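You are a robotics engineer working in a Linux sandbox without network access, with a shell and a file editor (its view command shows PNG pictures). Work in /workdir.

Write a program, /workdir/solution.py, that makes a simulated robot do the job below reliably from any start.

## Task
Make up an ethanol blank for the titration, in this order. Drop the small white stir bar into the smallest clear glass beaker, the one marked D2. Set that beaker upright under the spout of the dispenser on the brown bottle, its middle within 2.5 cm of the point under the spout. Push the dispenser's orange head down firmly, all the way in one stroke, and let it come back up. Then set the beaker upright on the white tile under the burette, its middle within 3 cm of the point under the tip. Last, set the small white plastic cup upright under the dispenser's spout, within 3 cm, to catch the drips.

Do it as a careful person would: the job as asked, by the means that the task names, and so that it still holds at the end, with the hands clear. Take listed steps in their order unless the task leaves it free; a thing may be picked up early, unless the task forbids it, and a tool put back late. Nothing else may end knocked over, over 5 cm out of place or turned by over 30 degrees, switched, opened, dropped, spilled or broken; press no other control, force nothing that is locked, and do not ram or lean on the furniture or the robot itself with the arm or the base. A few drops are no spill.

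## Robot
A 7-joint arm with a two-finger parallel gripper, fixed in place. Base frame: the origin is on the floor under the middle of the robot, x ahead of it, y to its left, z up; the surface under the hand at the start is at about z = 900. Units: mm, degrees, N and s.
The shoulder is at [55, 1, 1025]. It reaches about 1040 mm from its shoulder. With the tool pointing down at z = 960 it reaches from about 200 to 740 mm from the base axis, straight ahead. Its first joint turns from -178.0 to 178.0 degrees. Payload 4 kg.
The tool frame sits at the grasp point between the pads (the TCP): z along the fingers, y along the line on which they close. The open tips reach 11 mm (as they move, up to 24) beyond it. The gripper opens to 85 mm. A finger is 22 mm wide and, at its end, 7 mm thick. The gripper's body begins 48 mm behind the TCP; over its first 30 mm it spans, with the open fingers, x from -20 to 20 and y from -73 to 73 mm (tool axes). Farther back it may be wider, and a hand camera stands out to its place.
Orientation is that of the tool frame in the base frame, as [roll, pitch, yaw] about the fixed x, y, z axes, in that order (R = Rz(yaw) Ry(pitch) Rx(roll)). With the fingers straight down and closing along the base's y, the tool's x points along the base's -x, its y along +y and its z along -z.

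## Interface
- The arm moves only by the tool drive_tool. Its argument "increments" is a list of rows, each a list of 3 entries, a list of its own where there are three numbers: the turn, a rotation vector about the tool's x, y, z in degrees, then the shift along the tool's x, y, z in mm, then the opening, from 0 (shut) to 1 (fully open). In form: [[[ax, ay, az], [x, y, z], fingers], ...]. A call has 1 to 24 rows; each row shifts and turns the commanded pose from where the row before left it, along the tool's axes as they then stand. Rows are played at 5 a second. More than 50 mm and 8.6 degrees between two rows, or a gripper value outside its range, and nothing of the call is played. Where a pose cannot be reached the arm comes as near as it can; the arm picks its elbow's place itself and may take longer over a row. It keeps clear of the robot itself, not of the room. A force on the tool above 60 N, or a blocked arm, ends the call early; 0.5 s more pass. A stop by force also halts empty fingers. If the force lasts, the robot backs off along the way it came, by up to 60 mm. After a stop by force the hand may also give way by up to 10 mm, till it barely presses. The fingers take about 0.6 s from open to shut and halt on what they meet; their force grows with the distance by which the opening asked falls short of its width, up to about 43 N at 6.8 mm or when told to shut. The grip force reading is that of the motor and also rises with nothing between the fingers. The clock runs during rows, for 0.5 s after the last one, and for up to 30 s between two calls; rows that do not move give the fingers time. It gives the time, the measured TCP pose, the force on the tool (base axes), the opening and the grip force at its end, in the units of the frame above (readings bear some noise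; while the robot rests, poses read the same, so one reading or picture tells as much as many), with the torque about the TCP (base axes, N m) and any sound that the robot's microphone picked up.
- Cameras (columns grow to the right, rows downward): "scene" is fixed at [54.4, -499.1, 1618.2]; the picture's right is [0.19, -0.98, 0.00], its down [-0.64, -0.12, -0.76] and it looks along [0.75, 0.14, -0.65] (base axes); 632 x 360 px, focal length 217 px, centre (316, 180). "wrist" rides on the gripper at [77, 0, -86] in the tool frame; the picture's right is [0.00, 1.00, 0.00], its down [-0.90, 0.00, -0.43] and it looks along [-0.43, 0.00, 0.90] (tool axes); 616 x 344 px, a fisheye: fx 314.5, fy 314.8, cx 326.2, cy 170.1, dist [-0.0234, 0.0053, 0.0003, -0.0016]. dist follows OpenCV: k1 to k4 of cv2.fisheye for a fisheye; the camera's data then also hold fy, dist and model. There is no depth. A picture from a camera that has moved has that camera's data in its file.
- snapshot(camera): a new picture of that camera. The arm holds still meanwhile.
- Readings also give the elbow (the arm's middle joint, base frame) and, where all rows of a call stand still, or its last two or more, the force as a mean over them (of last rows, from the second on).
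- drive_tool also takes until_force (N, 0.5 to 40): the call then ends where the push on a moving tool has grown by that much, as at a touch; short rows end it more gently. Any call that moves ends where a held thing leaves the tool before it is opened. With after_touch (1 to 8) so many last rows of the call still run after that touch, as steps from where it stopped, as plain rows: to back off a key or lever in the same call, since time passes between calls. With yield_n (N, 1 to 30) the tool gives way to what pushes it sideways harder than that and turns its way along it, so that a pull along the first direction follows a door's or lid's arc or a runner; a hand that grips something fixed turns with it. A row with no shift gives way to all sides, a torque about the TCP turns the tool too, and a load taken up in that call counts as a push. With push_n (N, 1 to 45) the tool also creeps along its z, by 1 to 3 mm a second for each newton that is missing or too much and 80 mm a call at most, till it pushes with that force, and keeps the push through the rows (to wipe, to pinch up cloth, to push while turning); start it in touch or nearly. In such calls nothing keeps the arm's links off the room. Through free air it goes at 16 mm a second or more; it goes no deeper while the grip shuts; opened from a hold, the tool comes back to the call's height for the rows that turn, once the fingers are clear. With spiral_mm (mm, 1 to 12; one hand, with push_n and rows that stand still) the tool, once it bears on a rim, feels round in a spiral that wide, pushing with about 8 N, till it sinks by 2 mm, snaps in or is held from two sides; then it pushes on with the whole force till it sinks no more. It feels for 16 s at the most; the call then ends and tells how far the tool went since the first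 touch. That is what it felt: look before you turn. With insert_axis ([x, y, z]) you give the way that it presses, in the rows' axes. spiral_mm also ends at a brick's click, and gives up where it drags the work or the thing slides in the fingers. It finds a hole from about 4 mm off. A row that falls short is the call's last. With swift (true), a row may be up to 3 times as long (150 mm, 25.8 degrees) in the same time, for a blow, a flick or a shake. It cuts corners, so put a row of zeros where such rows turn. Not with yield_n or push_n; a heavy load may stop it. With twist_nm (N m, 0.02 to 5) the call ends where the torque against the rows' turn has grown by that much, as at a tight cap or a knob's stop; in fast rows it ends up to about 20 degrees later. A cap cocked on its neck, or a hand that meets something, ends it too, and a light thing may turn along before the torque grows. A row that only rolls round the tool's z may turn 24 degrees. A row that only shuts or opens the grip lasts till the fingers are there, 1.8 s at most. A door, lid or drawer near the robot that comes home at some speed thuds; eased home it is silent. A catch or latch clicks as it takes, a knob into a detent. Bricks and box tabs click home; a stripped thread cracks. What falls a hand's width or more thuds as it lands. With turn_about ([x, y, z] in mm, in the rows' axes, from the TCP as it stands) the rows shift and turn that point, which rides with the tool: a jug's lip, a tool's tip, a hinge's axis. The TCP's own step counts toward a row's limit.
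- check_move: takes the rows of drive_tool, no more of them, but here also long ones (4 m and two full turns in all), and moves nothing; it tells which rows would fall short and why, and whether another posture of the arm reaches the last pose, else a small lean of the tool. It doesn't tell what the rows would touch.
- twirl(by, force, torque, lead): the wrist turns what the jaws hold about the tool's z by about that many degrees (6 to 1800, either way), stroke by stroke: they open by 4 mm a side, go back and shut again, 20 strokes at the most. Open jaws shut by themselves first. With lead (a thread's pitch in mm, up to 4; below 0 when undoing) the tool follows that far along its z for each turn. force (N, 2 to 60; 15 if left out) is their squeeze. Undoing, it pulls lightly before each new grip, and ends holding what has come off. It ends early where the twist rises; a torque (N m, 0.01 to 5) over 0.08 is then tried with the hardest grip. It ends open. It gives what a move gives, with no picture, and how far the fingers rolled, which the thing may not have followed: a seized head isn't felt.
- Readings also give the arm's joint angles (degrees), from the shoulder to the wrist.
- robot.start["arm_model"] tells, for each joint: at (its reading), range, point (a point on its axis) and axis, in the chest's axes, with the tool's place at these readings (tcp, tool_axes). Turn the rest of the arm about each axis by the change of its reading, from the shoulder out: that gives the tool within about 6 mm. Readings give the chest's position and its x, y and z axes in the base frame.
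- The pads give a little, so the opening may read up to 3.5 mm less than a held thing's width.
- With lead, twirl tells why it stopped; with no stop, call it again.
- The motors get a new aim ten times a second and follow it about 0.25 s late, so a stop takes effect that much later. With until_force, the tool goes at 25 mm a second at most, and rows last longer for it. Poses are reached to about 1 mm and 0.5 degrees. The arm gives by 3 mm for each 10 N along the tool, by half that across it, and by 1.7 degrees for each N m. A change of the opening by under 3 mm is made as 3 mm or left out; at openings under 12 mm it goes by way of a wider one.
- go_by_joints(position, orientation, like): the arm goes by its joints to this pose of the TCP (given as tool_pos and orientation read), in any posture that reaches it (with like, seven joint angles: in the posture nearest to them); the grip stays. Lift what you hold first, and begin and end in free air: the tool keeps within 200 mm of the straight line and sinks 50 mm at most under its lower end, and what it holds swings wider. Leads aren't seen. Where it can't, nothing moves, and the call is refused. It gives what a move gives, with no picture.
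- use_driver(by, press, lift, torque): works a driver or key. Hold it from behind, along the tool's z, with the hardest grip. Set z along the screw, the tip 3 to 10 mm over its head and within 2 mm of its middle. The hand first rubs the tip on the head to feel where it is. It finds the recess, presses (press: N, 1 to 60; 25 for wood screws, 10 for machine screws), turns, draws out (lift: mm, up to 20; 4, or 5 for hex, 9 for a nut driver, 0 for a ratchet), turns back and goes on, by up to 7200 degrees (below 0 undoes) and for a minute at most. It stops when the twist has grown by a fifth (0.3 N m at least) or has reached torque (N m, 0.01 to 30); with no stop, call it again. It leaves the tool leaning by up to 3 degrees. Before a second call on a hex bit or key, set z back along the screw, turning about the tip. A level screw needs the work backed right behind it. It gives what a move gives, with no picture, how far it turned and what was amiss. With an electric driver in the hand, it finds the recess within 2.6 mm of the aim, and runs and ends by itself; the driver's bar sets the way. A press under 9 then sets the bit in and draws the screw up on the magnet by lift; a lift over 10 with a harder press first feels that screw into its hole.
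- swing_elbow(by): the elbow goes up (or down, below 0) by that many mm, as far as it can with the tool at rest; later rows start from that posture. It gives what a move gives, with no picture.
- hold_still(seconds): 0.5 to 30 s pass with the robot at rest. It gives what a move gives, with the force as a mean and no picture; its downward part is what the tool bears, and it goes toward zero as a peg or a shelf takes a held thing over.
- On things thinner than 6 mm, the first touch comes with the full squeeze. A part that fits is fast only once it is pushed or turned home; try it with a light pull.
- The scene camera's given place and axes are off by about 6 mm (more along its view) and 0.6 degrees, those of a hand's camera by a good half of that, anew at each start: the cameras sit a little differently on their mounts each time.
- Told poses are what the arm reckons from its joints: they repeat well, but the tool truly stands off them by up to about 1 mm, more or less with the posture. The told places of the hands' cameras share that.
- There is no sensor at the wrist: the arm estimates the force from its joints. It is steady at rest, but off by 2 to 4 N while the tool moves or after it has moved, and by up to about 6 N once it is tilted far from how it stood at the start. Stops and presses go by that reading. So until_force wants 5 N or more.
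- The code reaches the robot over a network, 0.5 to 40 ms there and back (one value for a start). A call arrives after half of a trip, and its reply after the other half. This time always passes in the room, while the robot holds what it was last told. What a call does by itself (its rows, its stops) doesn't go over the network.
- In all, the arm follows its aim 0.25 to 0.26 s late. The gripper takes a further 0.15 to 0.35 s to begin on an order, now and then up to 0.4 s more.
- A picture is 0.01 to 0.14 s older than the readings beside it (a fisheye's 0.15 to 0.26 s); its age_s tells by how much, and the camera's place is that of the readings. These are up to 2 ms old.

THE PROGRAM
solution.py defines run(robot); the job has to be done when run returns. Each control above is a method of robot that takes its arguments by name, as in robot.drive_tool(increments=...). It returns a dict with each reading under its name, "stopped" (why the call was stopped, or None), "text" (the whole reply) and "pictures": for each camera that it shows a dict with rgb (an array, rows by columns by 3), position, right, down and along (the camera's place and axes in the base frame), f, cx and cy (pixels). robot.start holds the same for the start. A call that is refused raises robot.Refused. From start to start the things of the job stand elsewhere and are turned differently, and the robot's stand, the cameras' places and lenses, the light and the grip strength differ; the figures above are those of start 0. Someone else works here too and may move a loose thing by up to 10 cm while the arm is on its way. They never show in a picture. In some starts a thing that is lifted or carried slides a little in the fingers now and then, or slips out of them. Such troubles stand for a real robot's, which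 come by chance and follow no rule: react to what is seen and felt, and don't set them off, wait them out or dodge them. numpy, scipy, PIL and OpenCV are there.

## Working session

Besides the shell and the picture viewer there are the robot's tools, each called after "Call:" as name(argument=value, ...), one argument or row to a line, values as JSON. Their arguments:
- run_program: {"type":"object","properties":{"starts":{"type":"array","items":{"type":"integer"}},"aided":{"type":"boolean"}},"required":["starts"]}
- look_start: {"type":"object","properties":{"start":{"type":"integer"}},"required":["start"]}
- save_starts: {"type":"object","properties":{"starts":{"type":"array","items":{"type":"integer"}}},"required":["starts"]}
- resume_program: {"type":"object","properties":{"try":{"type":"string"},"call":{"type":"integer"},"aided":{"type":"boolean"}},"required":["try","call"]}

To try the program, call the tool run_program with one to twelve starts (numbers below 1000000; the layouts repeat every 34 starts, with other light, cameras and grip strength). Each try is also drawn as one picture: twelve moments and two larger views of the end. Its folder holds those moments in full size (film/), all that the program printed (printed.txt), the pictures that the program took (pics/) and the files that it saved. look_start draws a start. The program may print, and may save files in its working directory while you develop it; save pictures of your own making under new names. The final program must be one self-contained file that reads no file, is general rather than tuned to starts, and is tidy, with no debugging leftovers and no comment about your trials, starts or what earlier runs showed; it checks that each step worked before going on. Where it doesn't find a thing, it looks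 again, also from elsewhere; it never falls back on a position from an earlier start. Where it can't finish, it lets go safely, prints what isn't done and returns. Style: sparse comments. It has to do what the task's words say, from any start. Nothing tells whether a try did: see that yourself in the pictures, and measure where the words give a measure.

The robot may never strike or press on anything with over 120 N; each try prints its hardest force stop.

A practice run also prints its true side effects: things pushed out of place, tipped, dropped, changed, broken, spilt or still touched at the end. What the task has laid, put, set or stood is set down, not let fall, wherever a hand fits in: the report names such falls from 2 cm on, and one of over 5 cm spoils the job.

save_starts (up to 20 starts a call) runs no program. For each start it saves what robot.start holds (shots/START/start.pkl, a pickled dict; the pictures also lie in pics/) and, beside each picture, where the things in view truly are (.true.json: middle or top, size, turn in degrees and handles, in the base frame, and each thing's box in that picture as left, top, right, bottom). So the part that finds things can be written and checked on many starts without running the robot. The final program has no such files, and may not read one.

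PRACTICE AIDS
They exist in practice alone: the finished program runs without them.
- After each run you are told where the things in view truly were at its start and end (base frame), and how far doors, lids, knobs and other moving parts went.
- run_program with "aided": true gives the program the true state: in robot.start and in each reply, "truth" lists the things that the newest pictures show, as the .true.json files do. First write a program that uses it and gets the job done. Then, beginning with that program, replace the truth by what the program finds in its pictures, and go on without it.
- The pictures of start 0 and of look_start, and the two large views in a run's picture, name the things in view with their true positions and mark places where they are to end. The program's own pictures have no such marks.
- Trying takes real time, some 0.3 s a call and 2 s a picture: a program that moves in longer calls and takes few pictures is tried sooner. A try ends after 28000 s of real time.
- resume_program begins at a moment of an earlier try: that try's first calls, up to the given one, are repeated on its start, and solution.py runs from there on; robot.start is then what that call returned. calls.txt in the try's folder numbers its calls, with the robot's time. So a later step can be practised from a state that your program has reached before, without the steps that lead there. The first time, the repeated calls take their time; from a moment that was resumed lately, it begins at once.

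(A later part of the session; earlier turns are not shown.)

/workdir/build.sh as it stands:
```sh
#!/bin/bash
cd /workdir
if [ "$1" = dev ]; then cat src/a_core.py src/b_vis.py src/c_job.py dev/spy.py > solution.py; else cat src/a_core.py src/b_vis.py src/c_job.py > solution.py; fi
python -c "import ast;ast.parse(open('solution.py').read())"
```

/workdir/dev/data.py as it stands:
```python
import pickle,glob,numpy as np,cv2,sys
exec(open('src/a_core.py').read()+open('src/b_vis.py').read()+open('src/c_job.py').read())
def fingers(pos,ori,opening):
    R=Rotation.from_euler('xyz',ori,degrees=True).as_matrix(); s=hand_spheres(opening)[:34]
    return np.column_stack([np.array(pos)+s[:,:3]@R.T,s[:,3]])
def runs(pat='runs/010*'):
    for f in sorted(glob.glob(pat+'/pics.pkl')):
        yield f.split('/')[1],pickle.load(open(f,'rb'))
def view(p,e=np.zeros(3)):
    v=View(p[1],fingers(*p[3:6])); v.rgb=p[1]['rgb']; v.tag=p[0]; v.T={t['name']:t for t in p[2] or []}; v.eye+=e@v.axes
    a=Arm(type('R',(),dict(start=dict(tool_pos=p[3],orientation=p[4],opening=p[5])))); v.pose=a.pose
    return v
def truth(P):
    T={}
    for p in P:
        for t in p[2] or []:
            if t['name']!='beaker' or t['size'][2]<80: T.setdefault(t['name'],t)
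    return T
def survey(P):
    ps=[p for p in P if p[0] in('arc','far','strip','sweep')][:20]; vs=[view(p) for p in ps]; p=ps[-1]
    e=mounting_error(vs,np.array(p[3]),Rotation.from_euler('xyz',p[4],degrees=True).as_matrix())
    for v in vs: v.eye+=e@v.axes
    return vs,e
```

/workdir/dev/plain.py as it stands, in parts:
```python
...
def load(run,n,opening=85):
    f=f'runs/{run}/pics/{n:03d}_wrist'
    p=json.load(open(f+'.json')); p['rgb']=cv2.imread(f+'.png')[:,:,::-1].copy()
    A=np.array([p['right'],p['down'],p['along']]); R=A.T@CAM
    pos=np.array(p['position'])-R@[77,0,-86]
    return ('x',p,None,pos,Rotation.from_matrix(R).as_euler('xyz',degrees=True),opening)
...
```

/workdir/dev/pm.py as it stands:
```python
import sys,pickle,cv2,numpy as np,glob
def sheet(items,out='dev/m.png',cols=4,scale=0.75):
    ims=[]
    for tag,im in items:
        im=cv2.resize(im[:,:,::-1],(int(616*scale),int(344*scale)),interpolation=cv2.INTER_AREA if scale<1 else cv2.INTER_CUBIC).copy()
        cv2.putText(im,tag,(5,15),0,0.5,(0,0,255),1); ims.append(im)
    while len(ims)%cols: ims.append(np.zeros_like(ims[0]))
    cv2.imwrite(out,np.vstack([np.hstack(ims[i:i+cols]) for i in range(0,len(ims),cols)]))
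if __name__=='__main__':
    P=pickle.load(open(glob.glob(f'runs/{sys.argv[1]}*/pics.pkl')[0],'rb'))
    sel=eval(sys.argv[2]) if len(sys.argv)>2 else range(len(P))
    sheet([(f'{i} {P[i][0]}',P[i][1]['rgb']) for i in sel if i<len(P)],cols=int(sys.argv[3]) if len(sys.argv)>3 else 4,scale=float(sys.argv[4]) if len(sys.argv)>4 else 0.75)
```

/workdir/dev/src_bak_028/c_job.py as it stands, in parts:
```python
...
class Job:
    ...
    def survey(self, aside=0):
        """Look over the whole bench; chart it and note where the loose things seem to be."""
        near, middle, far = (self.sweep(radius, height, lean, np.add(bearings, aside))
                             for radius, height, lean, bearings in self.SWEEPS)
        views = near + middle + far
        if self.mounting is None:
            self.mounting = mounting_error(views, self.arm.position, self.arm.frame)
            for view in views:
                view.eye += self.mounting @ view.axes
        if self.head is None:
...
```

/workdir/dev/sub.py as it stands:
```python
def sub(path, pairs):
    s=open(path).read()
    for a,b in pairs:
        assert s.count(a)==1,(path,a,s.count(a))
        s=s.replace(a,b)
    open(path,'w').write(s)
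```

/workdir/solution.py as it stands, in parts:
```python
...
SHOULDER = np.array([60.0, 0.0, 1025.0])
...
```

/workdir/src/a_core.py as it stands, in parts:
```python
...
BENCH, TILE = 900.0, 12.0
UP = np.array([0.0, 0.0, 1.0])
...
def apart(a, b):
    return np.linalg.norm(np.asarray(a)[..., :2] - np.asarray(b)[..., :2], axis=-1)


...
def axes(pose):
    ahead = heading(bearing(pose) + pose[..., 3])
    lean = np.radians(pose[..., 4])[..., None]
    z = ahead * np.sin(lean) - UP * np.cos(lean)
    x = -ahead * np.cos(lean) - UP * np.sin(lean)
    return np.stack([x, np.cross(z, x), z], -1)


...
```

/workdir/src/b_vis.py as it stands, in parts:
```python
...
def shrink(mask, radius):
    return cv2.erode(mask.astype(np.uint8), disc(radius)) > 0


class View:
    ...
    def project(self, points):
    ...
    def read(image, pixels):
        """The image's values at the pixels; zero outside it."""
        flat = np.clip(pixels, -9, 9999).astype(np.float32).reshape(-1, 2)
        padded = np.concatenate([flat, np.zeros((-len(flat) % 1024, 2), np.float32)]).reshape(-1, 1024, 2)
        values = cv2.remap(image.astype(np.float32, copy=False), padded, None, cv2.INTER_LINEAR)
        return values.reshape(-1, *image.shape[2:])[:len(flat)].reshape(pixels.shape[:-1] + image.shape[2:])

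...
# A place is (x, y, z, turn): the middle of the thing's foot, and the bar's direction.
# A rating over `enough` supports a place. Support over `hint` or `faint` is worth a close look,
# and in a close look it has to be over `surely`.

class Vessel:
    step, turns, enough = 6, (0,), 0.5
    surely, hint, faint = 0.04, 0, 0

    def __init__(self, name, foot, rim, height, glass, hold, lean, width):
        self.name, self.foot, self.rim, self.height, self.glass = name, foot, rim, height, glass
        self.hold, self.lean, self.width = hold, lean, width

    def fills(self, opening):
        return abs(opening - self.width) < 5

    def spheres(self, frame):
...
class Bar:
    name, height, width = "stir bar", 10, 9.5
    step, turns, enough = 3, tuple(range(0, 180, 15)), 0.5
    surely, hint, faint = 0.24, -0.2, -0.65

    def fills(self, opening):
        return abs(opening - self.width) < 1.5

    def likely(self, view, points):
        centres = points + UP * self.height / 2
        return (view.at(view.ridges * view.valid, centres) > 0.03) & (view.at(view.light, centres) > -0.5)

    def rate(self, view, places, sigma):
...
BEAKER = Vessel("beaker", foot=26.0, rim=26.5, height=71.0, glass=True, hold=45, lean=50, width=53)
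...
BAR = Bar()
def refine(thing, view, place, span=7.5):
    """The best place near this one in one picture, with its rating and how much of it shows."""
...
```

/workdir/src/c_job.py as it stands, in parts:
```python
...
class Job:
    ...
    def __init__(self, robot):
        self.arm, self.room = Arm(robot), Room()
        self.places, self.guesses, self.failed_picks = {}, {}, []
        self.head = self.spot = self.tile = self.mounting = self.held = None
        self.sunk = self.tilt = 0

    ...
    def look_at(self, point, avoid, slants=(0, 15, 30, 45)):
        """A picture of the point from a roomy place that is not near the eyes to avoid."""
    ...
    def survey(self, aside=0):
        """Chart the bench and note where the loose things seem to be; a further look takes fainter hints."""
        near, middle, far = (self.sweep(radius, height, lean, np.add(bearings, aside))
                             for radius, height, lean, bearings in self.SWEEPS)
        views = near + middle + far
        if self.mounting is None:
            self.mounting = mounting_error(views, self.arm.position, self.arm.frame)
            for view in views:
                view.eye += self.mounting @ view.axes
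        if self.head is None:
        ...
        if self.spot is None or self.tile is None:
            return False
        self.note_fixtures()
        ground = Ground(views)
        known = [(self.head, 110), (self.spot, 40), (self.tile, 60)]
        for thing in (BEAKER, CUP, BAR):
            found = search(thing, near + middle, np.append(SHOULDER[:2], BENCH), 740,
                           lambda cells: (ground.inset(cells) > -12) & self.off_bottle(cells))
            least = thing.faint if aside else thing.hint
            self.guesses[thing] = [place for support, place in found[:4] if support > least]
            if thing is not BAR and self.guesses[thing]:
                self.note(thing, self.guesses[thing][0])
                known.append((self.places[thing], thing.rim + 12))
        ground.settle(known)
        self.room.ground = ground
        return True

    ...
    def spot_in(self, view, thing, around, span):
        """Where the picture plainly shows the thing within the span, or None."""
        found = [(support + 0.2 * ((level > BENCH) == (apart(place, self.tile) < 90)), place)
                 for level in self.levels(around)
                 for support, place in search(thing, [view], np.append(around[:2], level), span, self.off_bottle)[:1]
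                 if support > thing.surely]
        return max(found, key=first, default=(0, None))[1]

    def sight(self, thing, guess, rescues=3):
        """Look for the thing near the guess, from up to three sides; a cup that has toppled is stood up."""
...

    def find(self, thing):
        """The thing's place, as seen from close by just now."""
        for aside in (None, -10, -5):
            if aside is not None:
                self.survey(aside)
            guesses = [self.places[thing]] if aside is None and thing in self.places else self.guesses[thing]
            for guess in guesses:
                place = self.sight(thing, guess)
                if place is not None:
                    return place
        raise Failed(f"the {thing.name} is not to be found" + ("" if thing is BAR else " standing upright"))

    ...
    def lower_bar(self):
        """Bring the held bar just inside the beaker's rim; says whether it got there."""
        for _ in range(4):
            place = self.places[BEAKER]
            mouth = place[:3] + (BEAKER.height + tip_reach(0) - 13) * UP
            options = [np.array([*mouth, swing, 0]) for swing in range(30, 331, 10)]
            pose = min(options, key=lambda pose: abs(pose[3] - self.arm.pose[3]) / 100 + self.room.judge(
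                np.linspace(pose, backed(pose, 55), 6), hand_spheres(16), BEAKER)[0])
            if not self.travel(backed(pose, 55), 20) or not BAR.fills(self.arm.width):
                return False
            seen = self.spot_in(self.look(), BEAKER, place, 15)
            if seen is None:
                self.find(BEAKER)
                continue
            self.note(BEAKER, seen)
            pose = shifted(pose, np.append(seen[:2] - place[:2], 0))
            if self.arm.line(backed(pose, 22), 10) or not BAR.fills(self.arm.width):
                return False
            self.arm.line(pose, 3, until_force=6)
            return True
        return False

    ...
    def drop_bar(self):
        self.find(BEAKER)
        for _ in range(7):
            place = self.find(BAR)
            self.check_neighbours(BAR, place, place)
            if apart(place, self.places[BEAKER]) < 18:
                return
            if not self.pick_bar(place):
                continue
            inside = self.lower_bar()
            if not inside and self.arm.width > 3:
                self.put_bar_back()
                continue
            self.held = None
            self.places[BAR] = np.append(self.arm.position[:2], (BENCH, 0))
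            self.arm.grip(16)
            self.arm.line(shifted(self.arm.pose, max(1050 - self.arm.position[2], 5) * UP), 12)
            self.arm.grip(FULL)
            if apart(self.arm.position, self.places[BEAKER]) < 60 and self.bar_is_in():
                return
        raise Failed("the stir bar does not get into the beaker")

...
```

```bash
cd /workdir && python dev/sum.py 029 | cut -c1-200; for s in 245 279 313 347 381 415; do echo == $s; grep "search stir bar" runs/029_start$s/log.txt | cut -c1-210; done
```

```text
029_start234 Done. | pics 72 q1 -31 104 q3 -47 58 sw 1
      #103 set_aside beaker
      #211 set_aside cup
029_start245 Done. | pics 80 q1 -35 101 q3 -31 58 sw 2
      #65 survey -10
029_start268 Done. | pics 60 q1 -31 97 q3 -48 50 sw 1
029_start279 Done. | pics 60 q1 -39 101 q3 -32 60 sw 1
029_start313 Done. | pics 71 q1 -31 77 q3 -35 40 sw 1
      p29 not stayed
      p32 not stayed
      p47 not stayed
      #196 p51 slid = slid   (36, 0) 
029_start347 Done. | pics 60 q1 -30 100 q3 -30 57 sw 1
029_start381 Done. | pics 59 q1 -31 96 q3 -30 53 sw 1
029_start415 Done. | pics 109 q1 -39 121 q3 -65 156 sw 5
      #65 survey -10
      #151 unfold
      #170 survey -5
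== 245
< search stir bar = ((-0.38, [304.5, -503.8, 900.0, 67.9]), (-0.59, [303.1, 177.8, 900.0, 82.9]), (-0.63, [193.3, 473.2, 900.0, 3.0]), (-0.68, [302.1, -497.0, 900.0, 79.1])) [7.4s]
< < < search stir bar = ((-0.13, [192.3, 473.2, 900.0, 2.0]), (-0.24, [297.5, 199.9, 900.0, 122.0]), (-0.57, [306.0, -500.7, 900.0, 71.0]), (-0.73, [293.3, -522.2, 900.0, 53.4])) [7.4s]
< < search stir bar = ((0.40, [195.3, 473.2, 900.0, 2.0]), (-0.12, [163.1, 436.5, 900.0, 0.0])) [0.1s]
< < search stir bar = ((0.37, [195.3, 473.9, 900.0, 2.0])) [0.0s]
== 279
< search stir bar = ((1.82, [197.0, 479.0, 900.0, 3.3]), (-0.30, [292.1, -519.4, 900.0, 45.4]), (-0.48, [299.9, -508.3, 900.0, 65.7]), (-0.66, [751.8, 94.6, 900.0, 65.9])) [7.1s]
< < search stir bar = ((0.39, [198.0, 475.3, 900.0, 2.0]), (-0.12, [187.2, 442.2, 900.0, 88.0]), (-0.12, [194.0, 403.0, 900.0, 137.0]), (-0.12, [165.0, 445.3, 900.0, -4.0])) [0.1s]
< < search stir bar = ((0.36, [198.0, 473.0, 900.0, 0.0])) [0.0s]
== 313
< search stir bar = ((1.25, [194.0, 478.7, 900.0, -1.5]), (-0.21, [304.5, -498.5, 900.0, 73.0]), (-0.38, [305.9, 175.8, 900.0, 84.2]), (-0.57, [296.0, -510.0, 900.0, 57.0])) [7.2s]
< < search stir bar = ((0.33, [196.2, 474.2, 900.0, 0.0]), (-0.12, [190.2, 474.2, 900.0, -2.0]), (-0.12, [145.3, 583.7, 900.0, 90.0])) [0.1s]
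< < search stir bar = ((0.38, [197.0, 472.2, 900.0, 0.0]), (-0.12, [193.7, 490.4, 900.0, 10.0])) [0.0s]
== 347
< search stir bar = ((1.70, [195.1, 478.3, 900.0, 1.5]), (-0.24, [298.4, -506.8, 900.0, 63.7]), (-0.49, [298.6, -498.2, 900.0, 80.6]), (-0.50, [321.3, -236.4, 900.0, 81.0])) [6.9s]
< < search stir bar = ((0.36, [196.6, 473.8, 900.0, 2.0]), (-0.08, [191.3, 474.0, 900.0, -2.0]), (-0.12, [195.3, 398.8, 900.0, 149.0])) [0.1s]
< < search stir bar = ((0.34, [197.3, 472.3, 900.0, 2.0])) [0.0s]
== 381
< search stir bar = ((1.84, [197.6, 476.8, 900.0, 0.5]), (-0.26, [297.1, -509.2, 900.0, 61.0]), (-0.44, [290.8, -518.0, 900.0, 51.7]), (-0.57, [305.5, -497.8, 900.0, 76.0])) [7.3s]
< < search stir bar = ((0.41, [196.1, 473.8, 900.0, 0.0]), (-0.12, [190.8, 473.0, 900.0, -4.0])) [0.1s]
< < search stir bar = ((0.36, [197.1, 473.0, 900.0, 0.0])) [0.0s]
== 415
< search stir bar = ((-0.21, [195.1, 476.0, 900.0, 1.1]), (-0.44, [302.2, -509.0, 900.0, 63.0]), (-0.63, [303.0, -494.6, 900.0, 82.4]), (-0.69, [308.0, 176.3, 900.0, 77.0])) [7.0s]
< < < search stir bar = ((-0.34, [300.0, 187.2, 900.0, 108.5]), (-0.43, [306.2, -500.3, 900.0, 71.0]), (-0.53, [295.0, 207.0, 900.0, 141.0]), (-0.65, [293.5, -522.2, 900.0, 54.0])) [7.0s]
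< < search stir bar = ((-0.08, [169.5, 209.0, 900.0, 2.0]), (-0.10, [282.0, 95.2, 900.0, 62.0]), (-0.12, [301.5, 172.7, 900.0, 73.0]), (-0.12, [285.8, 217.2, 900.0, 146.0])) [0.1s]
< < search stir bar = ((-0.02, [316.5, 182.0, 900.0, 99.0]), (-0.06, [297.8, 96.4, 900.0, 75.0]), (-0.11, [309.8, 204.4, 900.0, 148.0]), (-0.12, [272.2, 207.4, 900.0, 24.0])) [0.1s]
< < search stir bar = ((0.02, [300.7, 71.2, 900.0, 66.0]), (-0.11, [263.2, 180.7, 900.0, 69.0]), (-0.12, [318.0, 145.2, 900.0, 30.0]), (-0.12, [292.0, 132.5, 900.0, 8.0])) [0.1s]
< < search stir bar = ((0.07, [296.4, -453.0, 900.0, 129.0]), (0.06, [295.0, -511.5, 900.0, 47.0]), (0.04, [303.7, -500.8, 900.0, 67.0]), (-0.06, [276.4, -441.8, 900.0, 154.0])) [0.0s]
< < search stir bar = ((-0.01, [307.5, -495.6, 900.0, 77.0]), (-0.12, [290.2, -451.8, 900.0, 150.0]), (-0.12, [291.9, -517.5, 900.0, 39.0]), (-0.12, [277.7, -521.8, 900.0, 19.0])) [0.1s]
< < search stir bar = ((-0.03, [290.0, -515.8, 900.0, 41.0]), (-0.03, [277.5, -522.5, 900.0, 21.0]), (-0.07, [303.2, -498.1, 900.0, 71.0]), (-0.12, [262.7, -526.3, 900.0, 19.0])) [0.0s]
< < search stir bar = ((0.07, [304.5, 175.5, 900.0, 80.0]), (-0.07, [283.0, 90.8, 900.0, 64.0]), (-0.12, [247.0, 189.7, 900.0, 75.0]), (-0.12, [288.2, 213.0, 900.0, 144.0])) [0.1s]
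< < search stir bar = ((-0.06, [269.2, 197.8, 900.0, 36.0]), (-0.07, [260.5, 187.5, 900.0, 56.0]), (-0.12, [311.5, 186.2, 900.0, 126.0]), (-0.12, [286.8, 204.7, 900.0, 171.0])) [0.1s]
< < search stir bar = ((0.14, [214.0, 305.0, 900.0, 17.0]), (0.05, [300.3, 196.0, 900.0, 80.0]), (-0.09, [296.0, 213.3, 900.0, 114.0]), (-0.12, [282.7, 171.0, 900.0, 26.0])) [0.1s]
< < < search stir bar = ((-0.13, [194.8, 475.6, 900.0, -1.3]), (-0.16, [210.8, 322.7, 900.0, 8.3]), (-0.40, [303.2, 181.9, 900.0, 79.9]), (-0.40, [300.8, -507.3, 900.0, 66.6])) [6.9s]
< < search stir bar = ((0.41, [195.5, 473.6, 900.0, 2.0]), (-0.12, [161.3, 438.9, 900.0, 0.0]), (-0.12, [191.8, 401.4, 900.0, 137.0]), (-0.12, [185.1, 440.4, 900.0, 88.0])) [0.1s]
< < search stir bar = ((0.38, [197.3, 472.9, 900.0, 0.0])) [0.0s]
```

```bash
cd /workdir && cat > dev/v39.py <<'E'
exec(open('dev/data.py').read())
rows=[]
for name in ('029_start415','029_start245'):
    P=pickle.load(open(f'runs/{name}/pics.pkl','rb')); vs,e=survey(P)
    S=[p for p in P if p[0]=='sweep']
    for k in range(0,len(S),20):
        vs=[view(p,e) for p in S[k:k+14]]
        tp=np.array([197,473,900,1.]); crops=[]; out=[]
        for v in vs:
            p,r,c=refine(BAR,v,tp)
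            if c<0.3: continue
            out.append((round(float(r),2),round(float(c),1)))
            u,w=v.project(tp[:3]+5*UP).astype(int); im=cv2.copyMakeBorder(v.rgb,50,50,50,50,0)[w+15:w+85,u+15:u+85]
            crops.append(cv2.resize(im,(160,160),interpolation=cv2.INTER_CUBIC))
        print(name,k,out)
        crops=(crops+[crops[0]*0]*9)[:9]; rows.append(np.hstack(crops))
cv2.imwrite('dev/m.png',np.vstack(rows)[:,:,::-1])
E
python dev/v39.py; python dev/pm.py 029_start415 "range(14)" 5 0.45 && cp dev/m.png dev/m1.png; python dev/v39.py >/dev/null
```

```text
029_start415 0 [(0.35, 1.0), (0.34, 1.0), (0.4, 1.0), (0.03, 0.9), (0.53, 1.0), (0.66, 1.0), (0.31, 1.0), (0.67, 1.0)]
029_start415 20 [(0.33, 1.0), (0.44, 1.0), (0.23, 1.0), (0.27, 1.0), (0.27, 1.0), (0.32, 1.0)]
029_start415 40 [(0.42, 1.0), (0.47, 1.0), (0.53, 1.0), (0.48, 1.0), (0.6, 1.0), (0.61, 1.0), (0.34, 1.0), (0.19, 0.9)]
029_start245 0 [(0.36, 1.0), (0.34, 1.0), (0.3, 1.0), (0.05, 0.9), (0.7, 1.0), (0.35, 1.0), (0.29, 1.0), (0.3, 1.0)]
029_start245 20 [(0.5, 1.0), (0.37, 1.0), (0.43, 1.0), (0.73, 1.0), (0.31, 1.0), (0.46, 1.0)]
```

View /workdir/dev/m.png

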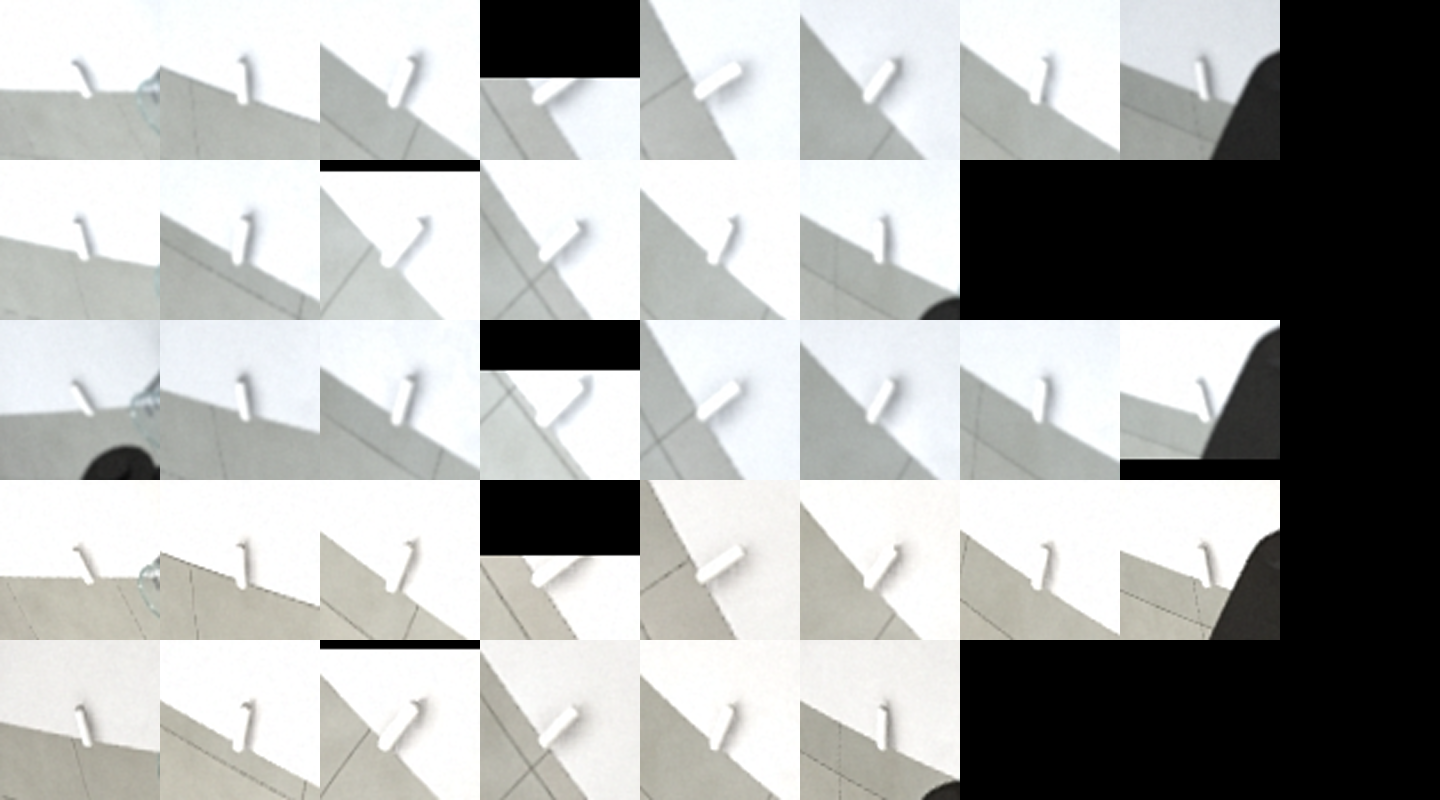

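View /workdir/dev/m1.png

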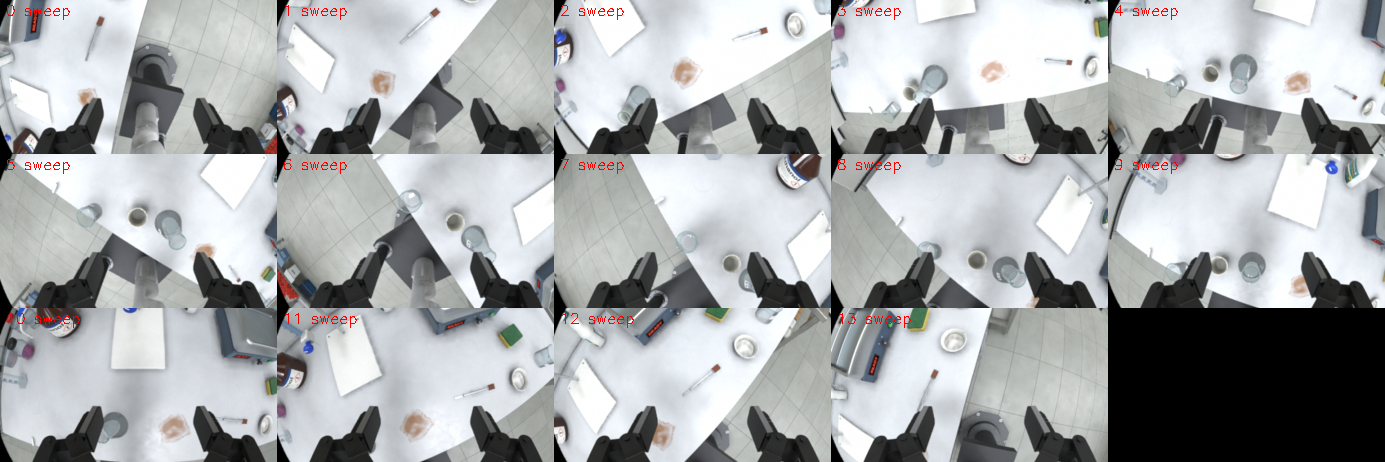

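```bash
cd /workdir && cat > dev/v40.py <<'E'
exec(open('dev/data.py').read())
import sys
rows=[]
for pat in sys.argv[1:]:
  for name,P in runs('runs/'+pat+'*'):
    T=truth(P); bar=None
    for p in P[:21]:
        for t in p[2] or []:
            if t['name']=='stir bar': bar=t
    if bar is None: continue
    tp=np.array([*bar['centre'][:2],900,bar['yaw']%180])
    e=None
    for i,p in enumerate(P):
        if 'pick_bar' in p[0]: break
        if p[0]=='sweep': continue
        if e is None: e=survey(P)[1]
        v=view(p,e)
        pl,r,c=refine(BAR,v,tp)
        u=v.project(tp[:3]); 
        if c<0.5: continue
        mid=v.eye+v.axes[2]*(BENCH-v.eye[2])/v.axes[2][2]
        u=u.astype(int); patch=v.rgb[max(u[1]-25,0):u[1]+25,max(u[0]-25,0):u[0]+25].min(2)
        print(name,i,'off %.0f'%apart(mid,tp),'from tcp %.0f'%apart(v.pose,tp),'px',u,'rating %.2f'%r,'clip %.2f'%(patch>248).mean(),flush=True)
E
(timeout 560 python dev/v40.py 029 024 > dev/o1.txt &  timeout 560 python dev/v40.py 025 026 > dev/o2.txt; wait); cat dev/o1.txt dev/o2.txt | awk '$4>45' | sort -k4 -n | cut -c1-100
```

```text
025_start81 23 off 56 from tcp 39 px [315 239] rating 0.85 clip 0.00
025_start73 22 off 61 from tcp 58 px [254 183] rating 0.84 clip 0.00
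025_start73 20 off 62 from tcp 58 px [253 187] rating 0.80 clip 0.08
025_start72 20 off 74 from tcp 87 px [252 122] rating 0.87 clip 0.00
025_start72 22 off 75 from tcp 89 px [252 120] rating 0.87 clip 0.00
024_start69 22 off 79 from tcp 68 px [380 241] rating 0.85 clip 0.03
024_start69 20 off 85 from tcp 73 px [384 246] rating 0.82 clip 0.00
026_start92 20 off 93 from tcp 88 px [421 221] rating 0.44 clip 0.00
026_start92 22 off 94 from tcp 88 px [422 220] rating 0.34 clip 0.00
025_start78 20 off 97 from tcp 113 px [386  66] rating 0.91 clip 0.00
025_start78 22 off 98 from tcp 114 px [385  66] rating 0.92 clip 0.00
026_start92 23 off 99 from tcp 112 px [404  70] rating 0.93 clip 0.00
024_start65 20 off 104 from tcp 119 px [281  52] rating 0.94 clip 0.00
024_start65 22 off 105 from tcp 119 px [279  53] rating 0.93 clip 0.00
025_start77 20 off 107 from tcp 117 px [246  71] rating 0.88 clip 0.00
025_start77 22 off 108 from tcp 119 px [246  69] rating 0.88 clip 0.00
025_start79 22 off 108 from tcp 104 px [198 177] rating 0.82 clip 0.00
025_start79 20 off 110 from tcp 105 px [197 177] rating 0.84 clip 0.05
026_start84 20 off 113 from tcp 125 px [232  73] rating 0.92 clip 0.00
026_start90 22 off 113 from tcp 118 px [453 150] rating 0.90 clip 0.00
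026_start84 22 off 115 from tcp 128 px [229  74] rating 0.93 clip 0.00
026_start90 20 off 116 from tcp 123 px [456 149] rating 0.88 clip 0.00
025_start74 22 off 131 from tcp 125 px [188 218] rating 0.59 clip 0.00
025_start74 20 off 132 from tcp 125 px [186 216] rating 0.87 clip 0.00
026_start85 22 off 134 from tcp 152 px [283  18] rating 0.87 clip 0.11
026_start95 23 off 134 from tcp 149 px [236  38] rating 0.87 clip 0.00
024_start61 23 off 135 from tcp 151 px [233  33] rating 0.86 clip 0.00
026_start85 20 off 135 from tcp 153 px [282  17] rating 0.84 clip 0.13
024_start70 23 off 136 from tcp 137 px [482 133] rating 0.94 clip 0.09
024_start70 20 off 150 from tcp 157 px [170 106] rating 0.87 clip 0.00
024_start70 22 off 150 from tcp 157 px [170 107] rating 0.88 clip 0.00
025_start81 22 off 165 from tcp 152 px [402 323] rating 0.78 clip 0.00
025_start81 20 off 166 from tcp 153 px [401 324] rating 0.78 clip 0.00
024_start68 22 off 180 from tcp 174 px [523 204] rating 0.94 clip 0.00
029_start268 20 off 182 from tcp 196 px [203   6] rating 0.21 clip 0.00
024_start64 20 off 185 from tcp 197 px [205  11] rating 0.81 clip 0.18
024_start64 22 off 185 from tcp 197 px [206  10] rating 0.75 clip 0.07
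029_start234 20 off 185 from tcp 199 px [201  12] rating 0.87 clip 0.10
029_start268 22 off 185 from tcp 199 px [200   6] rating 0.22 clip 0.00
029_start234 22 off 186 from tcp 199 px [201  10] rating 0.74 clip 0.01
024_start60 22 off 188 from tcp 185 px [498 253] rating 0.87 clip 0.00
025_start80 22 off 188 from tcp 191 px [127 154] rating 0.76 clip 0.00
026_start94 22 off 188 from tcp 185 px [499 247] rating 0.87 clip 0.00
026_start94 20 off 189 from tcp 187 px [498 250] rating 0.71 clip 0.00
025_start80 20 off 190 from tcp 191 px [126 154] rating 0.78 clip 0.02
024_start60 20 off 193 from tcp 190 px [499 260] rating 0.86 clip 0.00
024_start67 20 off 209 from tcp 218 px [135  70] rating 0.91 clip 0.06
024_start67 22 off 211 from tcp 218 px [132  71] rating 0.91 clip 0.00
025_start76 22 off 221 from tcp 222 px [102 155] rating 0.46 clip 0.03
025_start76 20 off 224 from tcp 225 px [100 157] rating 0.76 clip 0.00
024_start63 20 off 229 from tcp 240 px [166  -3] rating -0.00 clip 0.00
024_start62 20 off 232 from tcp 230 px [ 98 137] rating 0.78 clip 0.00
024_start63 22 off 232 from tcp 242 px [163  -3] rating -0.00 clip 0.00
025_start82 23 off 232 from tcp 238 px [114  74] rating 0.88 clip 0.00
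024_start62 22 off 234 from tcp 232 px [ 97 137] rating 0.82 clip 0.00
025_start83 22 off 246 from tcp 254 px [105  48] rating 0.87 clip 0.00
026_start85 23 off 249 from tcp 262 px [109  31] rating 0.83 clip 0.04
024_start66 20 off 292 from tcp 296 px [86 39] rating 0.40 clip 0.03
025_start83 20 off 349 from tcp 352 px [ 38 128] rating 0.78 clip 0.00
026_start93 20 off 409 from tcp 407 px [ 13 139] rating 0.71 clip 0.00
```

```bash
cd /workdir && python - <<'E'
import sys; sys.path.insert(0,'dev')
from sub import sub
sub('src/c_job.py',[
("""            least = thing.faint if aside else thing.hint
            self.guesses[thing] = [place for support, place in found[:4] if support > least]
""","""            self.guesses[thing] = [place for support, place in found[:4] if support > thing.maybe]
"""),
('''"""Chart the bench and note where the loose things seem to be; a further look takes fainter hints."""''','''"""Look over the whole bench; chart it and note where the loose things seem to be."""'''),
('''    def find(self, thing):
        """The thing's place, as seen from close by just now."""
        for aside in (None, -10, -5):
            if aside is not None:
                self.survey(aside)
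            guesses = [self.places[thing]] if aside is None and thing in self.places else self.guesses[thing]
            for guess in guesses:
                place = self.sight(thing, guess)
                if place is not None:
                    return place
''','''    def comb(self):
        """Look for the bar all over the bench from close by, where the hand shades the glare that may hide it."""
        ground = self.room.ground
        cells = ground.cells[shrink(ground.bench, 4) & (apart(ground.cells, SHOULDER) < 680)]
        while len(cells):
            point = np.append(cells[np.argmin(apart(cells, self.places[BEAKER]))], BENCH)
            cells = cells[apart(cells, point) > 115]
            place = self.spot_in(self.look_at(point, [], slants=(0, 15, 30)), BAR, point, 150)
            if place is not None:
                yield place

    def leads(self, thing):
        """Where to look for the thing, starting with where it was last seen."""
        yield from [self.places[thing]] if thing in self.places else self.guesses[thing]
        for aside in (-10, -5):
            if thing is BAR:
                yield from self.comb()
            self.survey(aside)
            yield from self.guesses[thing]

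    def find(self, thing):
        """The thing's place, as seen from close by just now."""
        for guess in self.leads(thing):
            place = self.sight(thing, guess)
            if place is not None:
                return place
'''),
("""        self.find(BEAKER)
        for _ in range(7):
""","""        self.find(BEAKER)
        dropped = False
        for _ in range(7):
"""),
("""            if apart(place, self.places[BEAKER]) < 18:
""","""            if dropped and apart(place, self.places[BEAKER]) < 18:
"""),
("""            self.held = None
            self.places[BAR] =""","""            self.held, dropped = None, True
            self.places[BAR] ="""),
])
sub('src/b_vis.py',[
("""    step, turns, enough = 6, (0,), 0.5
    surely, hint, faint = 0.04, 0, 0
""","""    step, turns, enough, maybe, surely = 6, (0,), 0.5, 0, 0.04
"""),
("""    step, turns, enough = 3, tuple(range(0, 180, 15)), 0.5
    surely, hint, faint = 0.24, -0.2, -0.65
""","""    step, turns, enough, maybe, surely = 3, tuple(range(0, 180, 15)), 0.5, -0.2, 0.24
"""),
("""# A rating over `enough` supports a place. Support over `hint` or `faint` is worth a close look,
# and in a close look it has to be over `surely`.
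""","""# A rating over `enough` supports a place. Support from afar has to pass `maybe`, from close by `surely`.
"""),
])
E
./build.sh dev; awk 'length>120' src/*.py
cat > dev/blind.py <<'E'

_survey, _spot_in, _state = Job.survey, Job.spot_in, {"comb": 0}
def _survey2(self, aside=0):
    ok = _survey(self, aside)
    if aside == 0: self.guesses[BAR] = []
    return ok
Job.survey = _survey2
_comb = Job.comb
def _comb2(self):
    _state["comb"] += 1
    found = []
    for place in _comb(self):
        print("=== comb found", place.round())
        found.append(place)
    yield from found
Job.comb = _comb2
E
cat dev/blind.py >> solution.py
```

```text
(no output)
```

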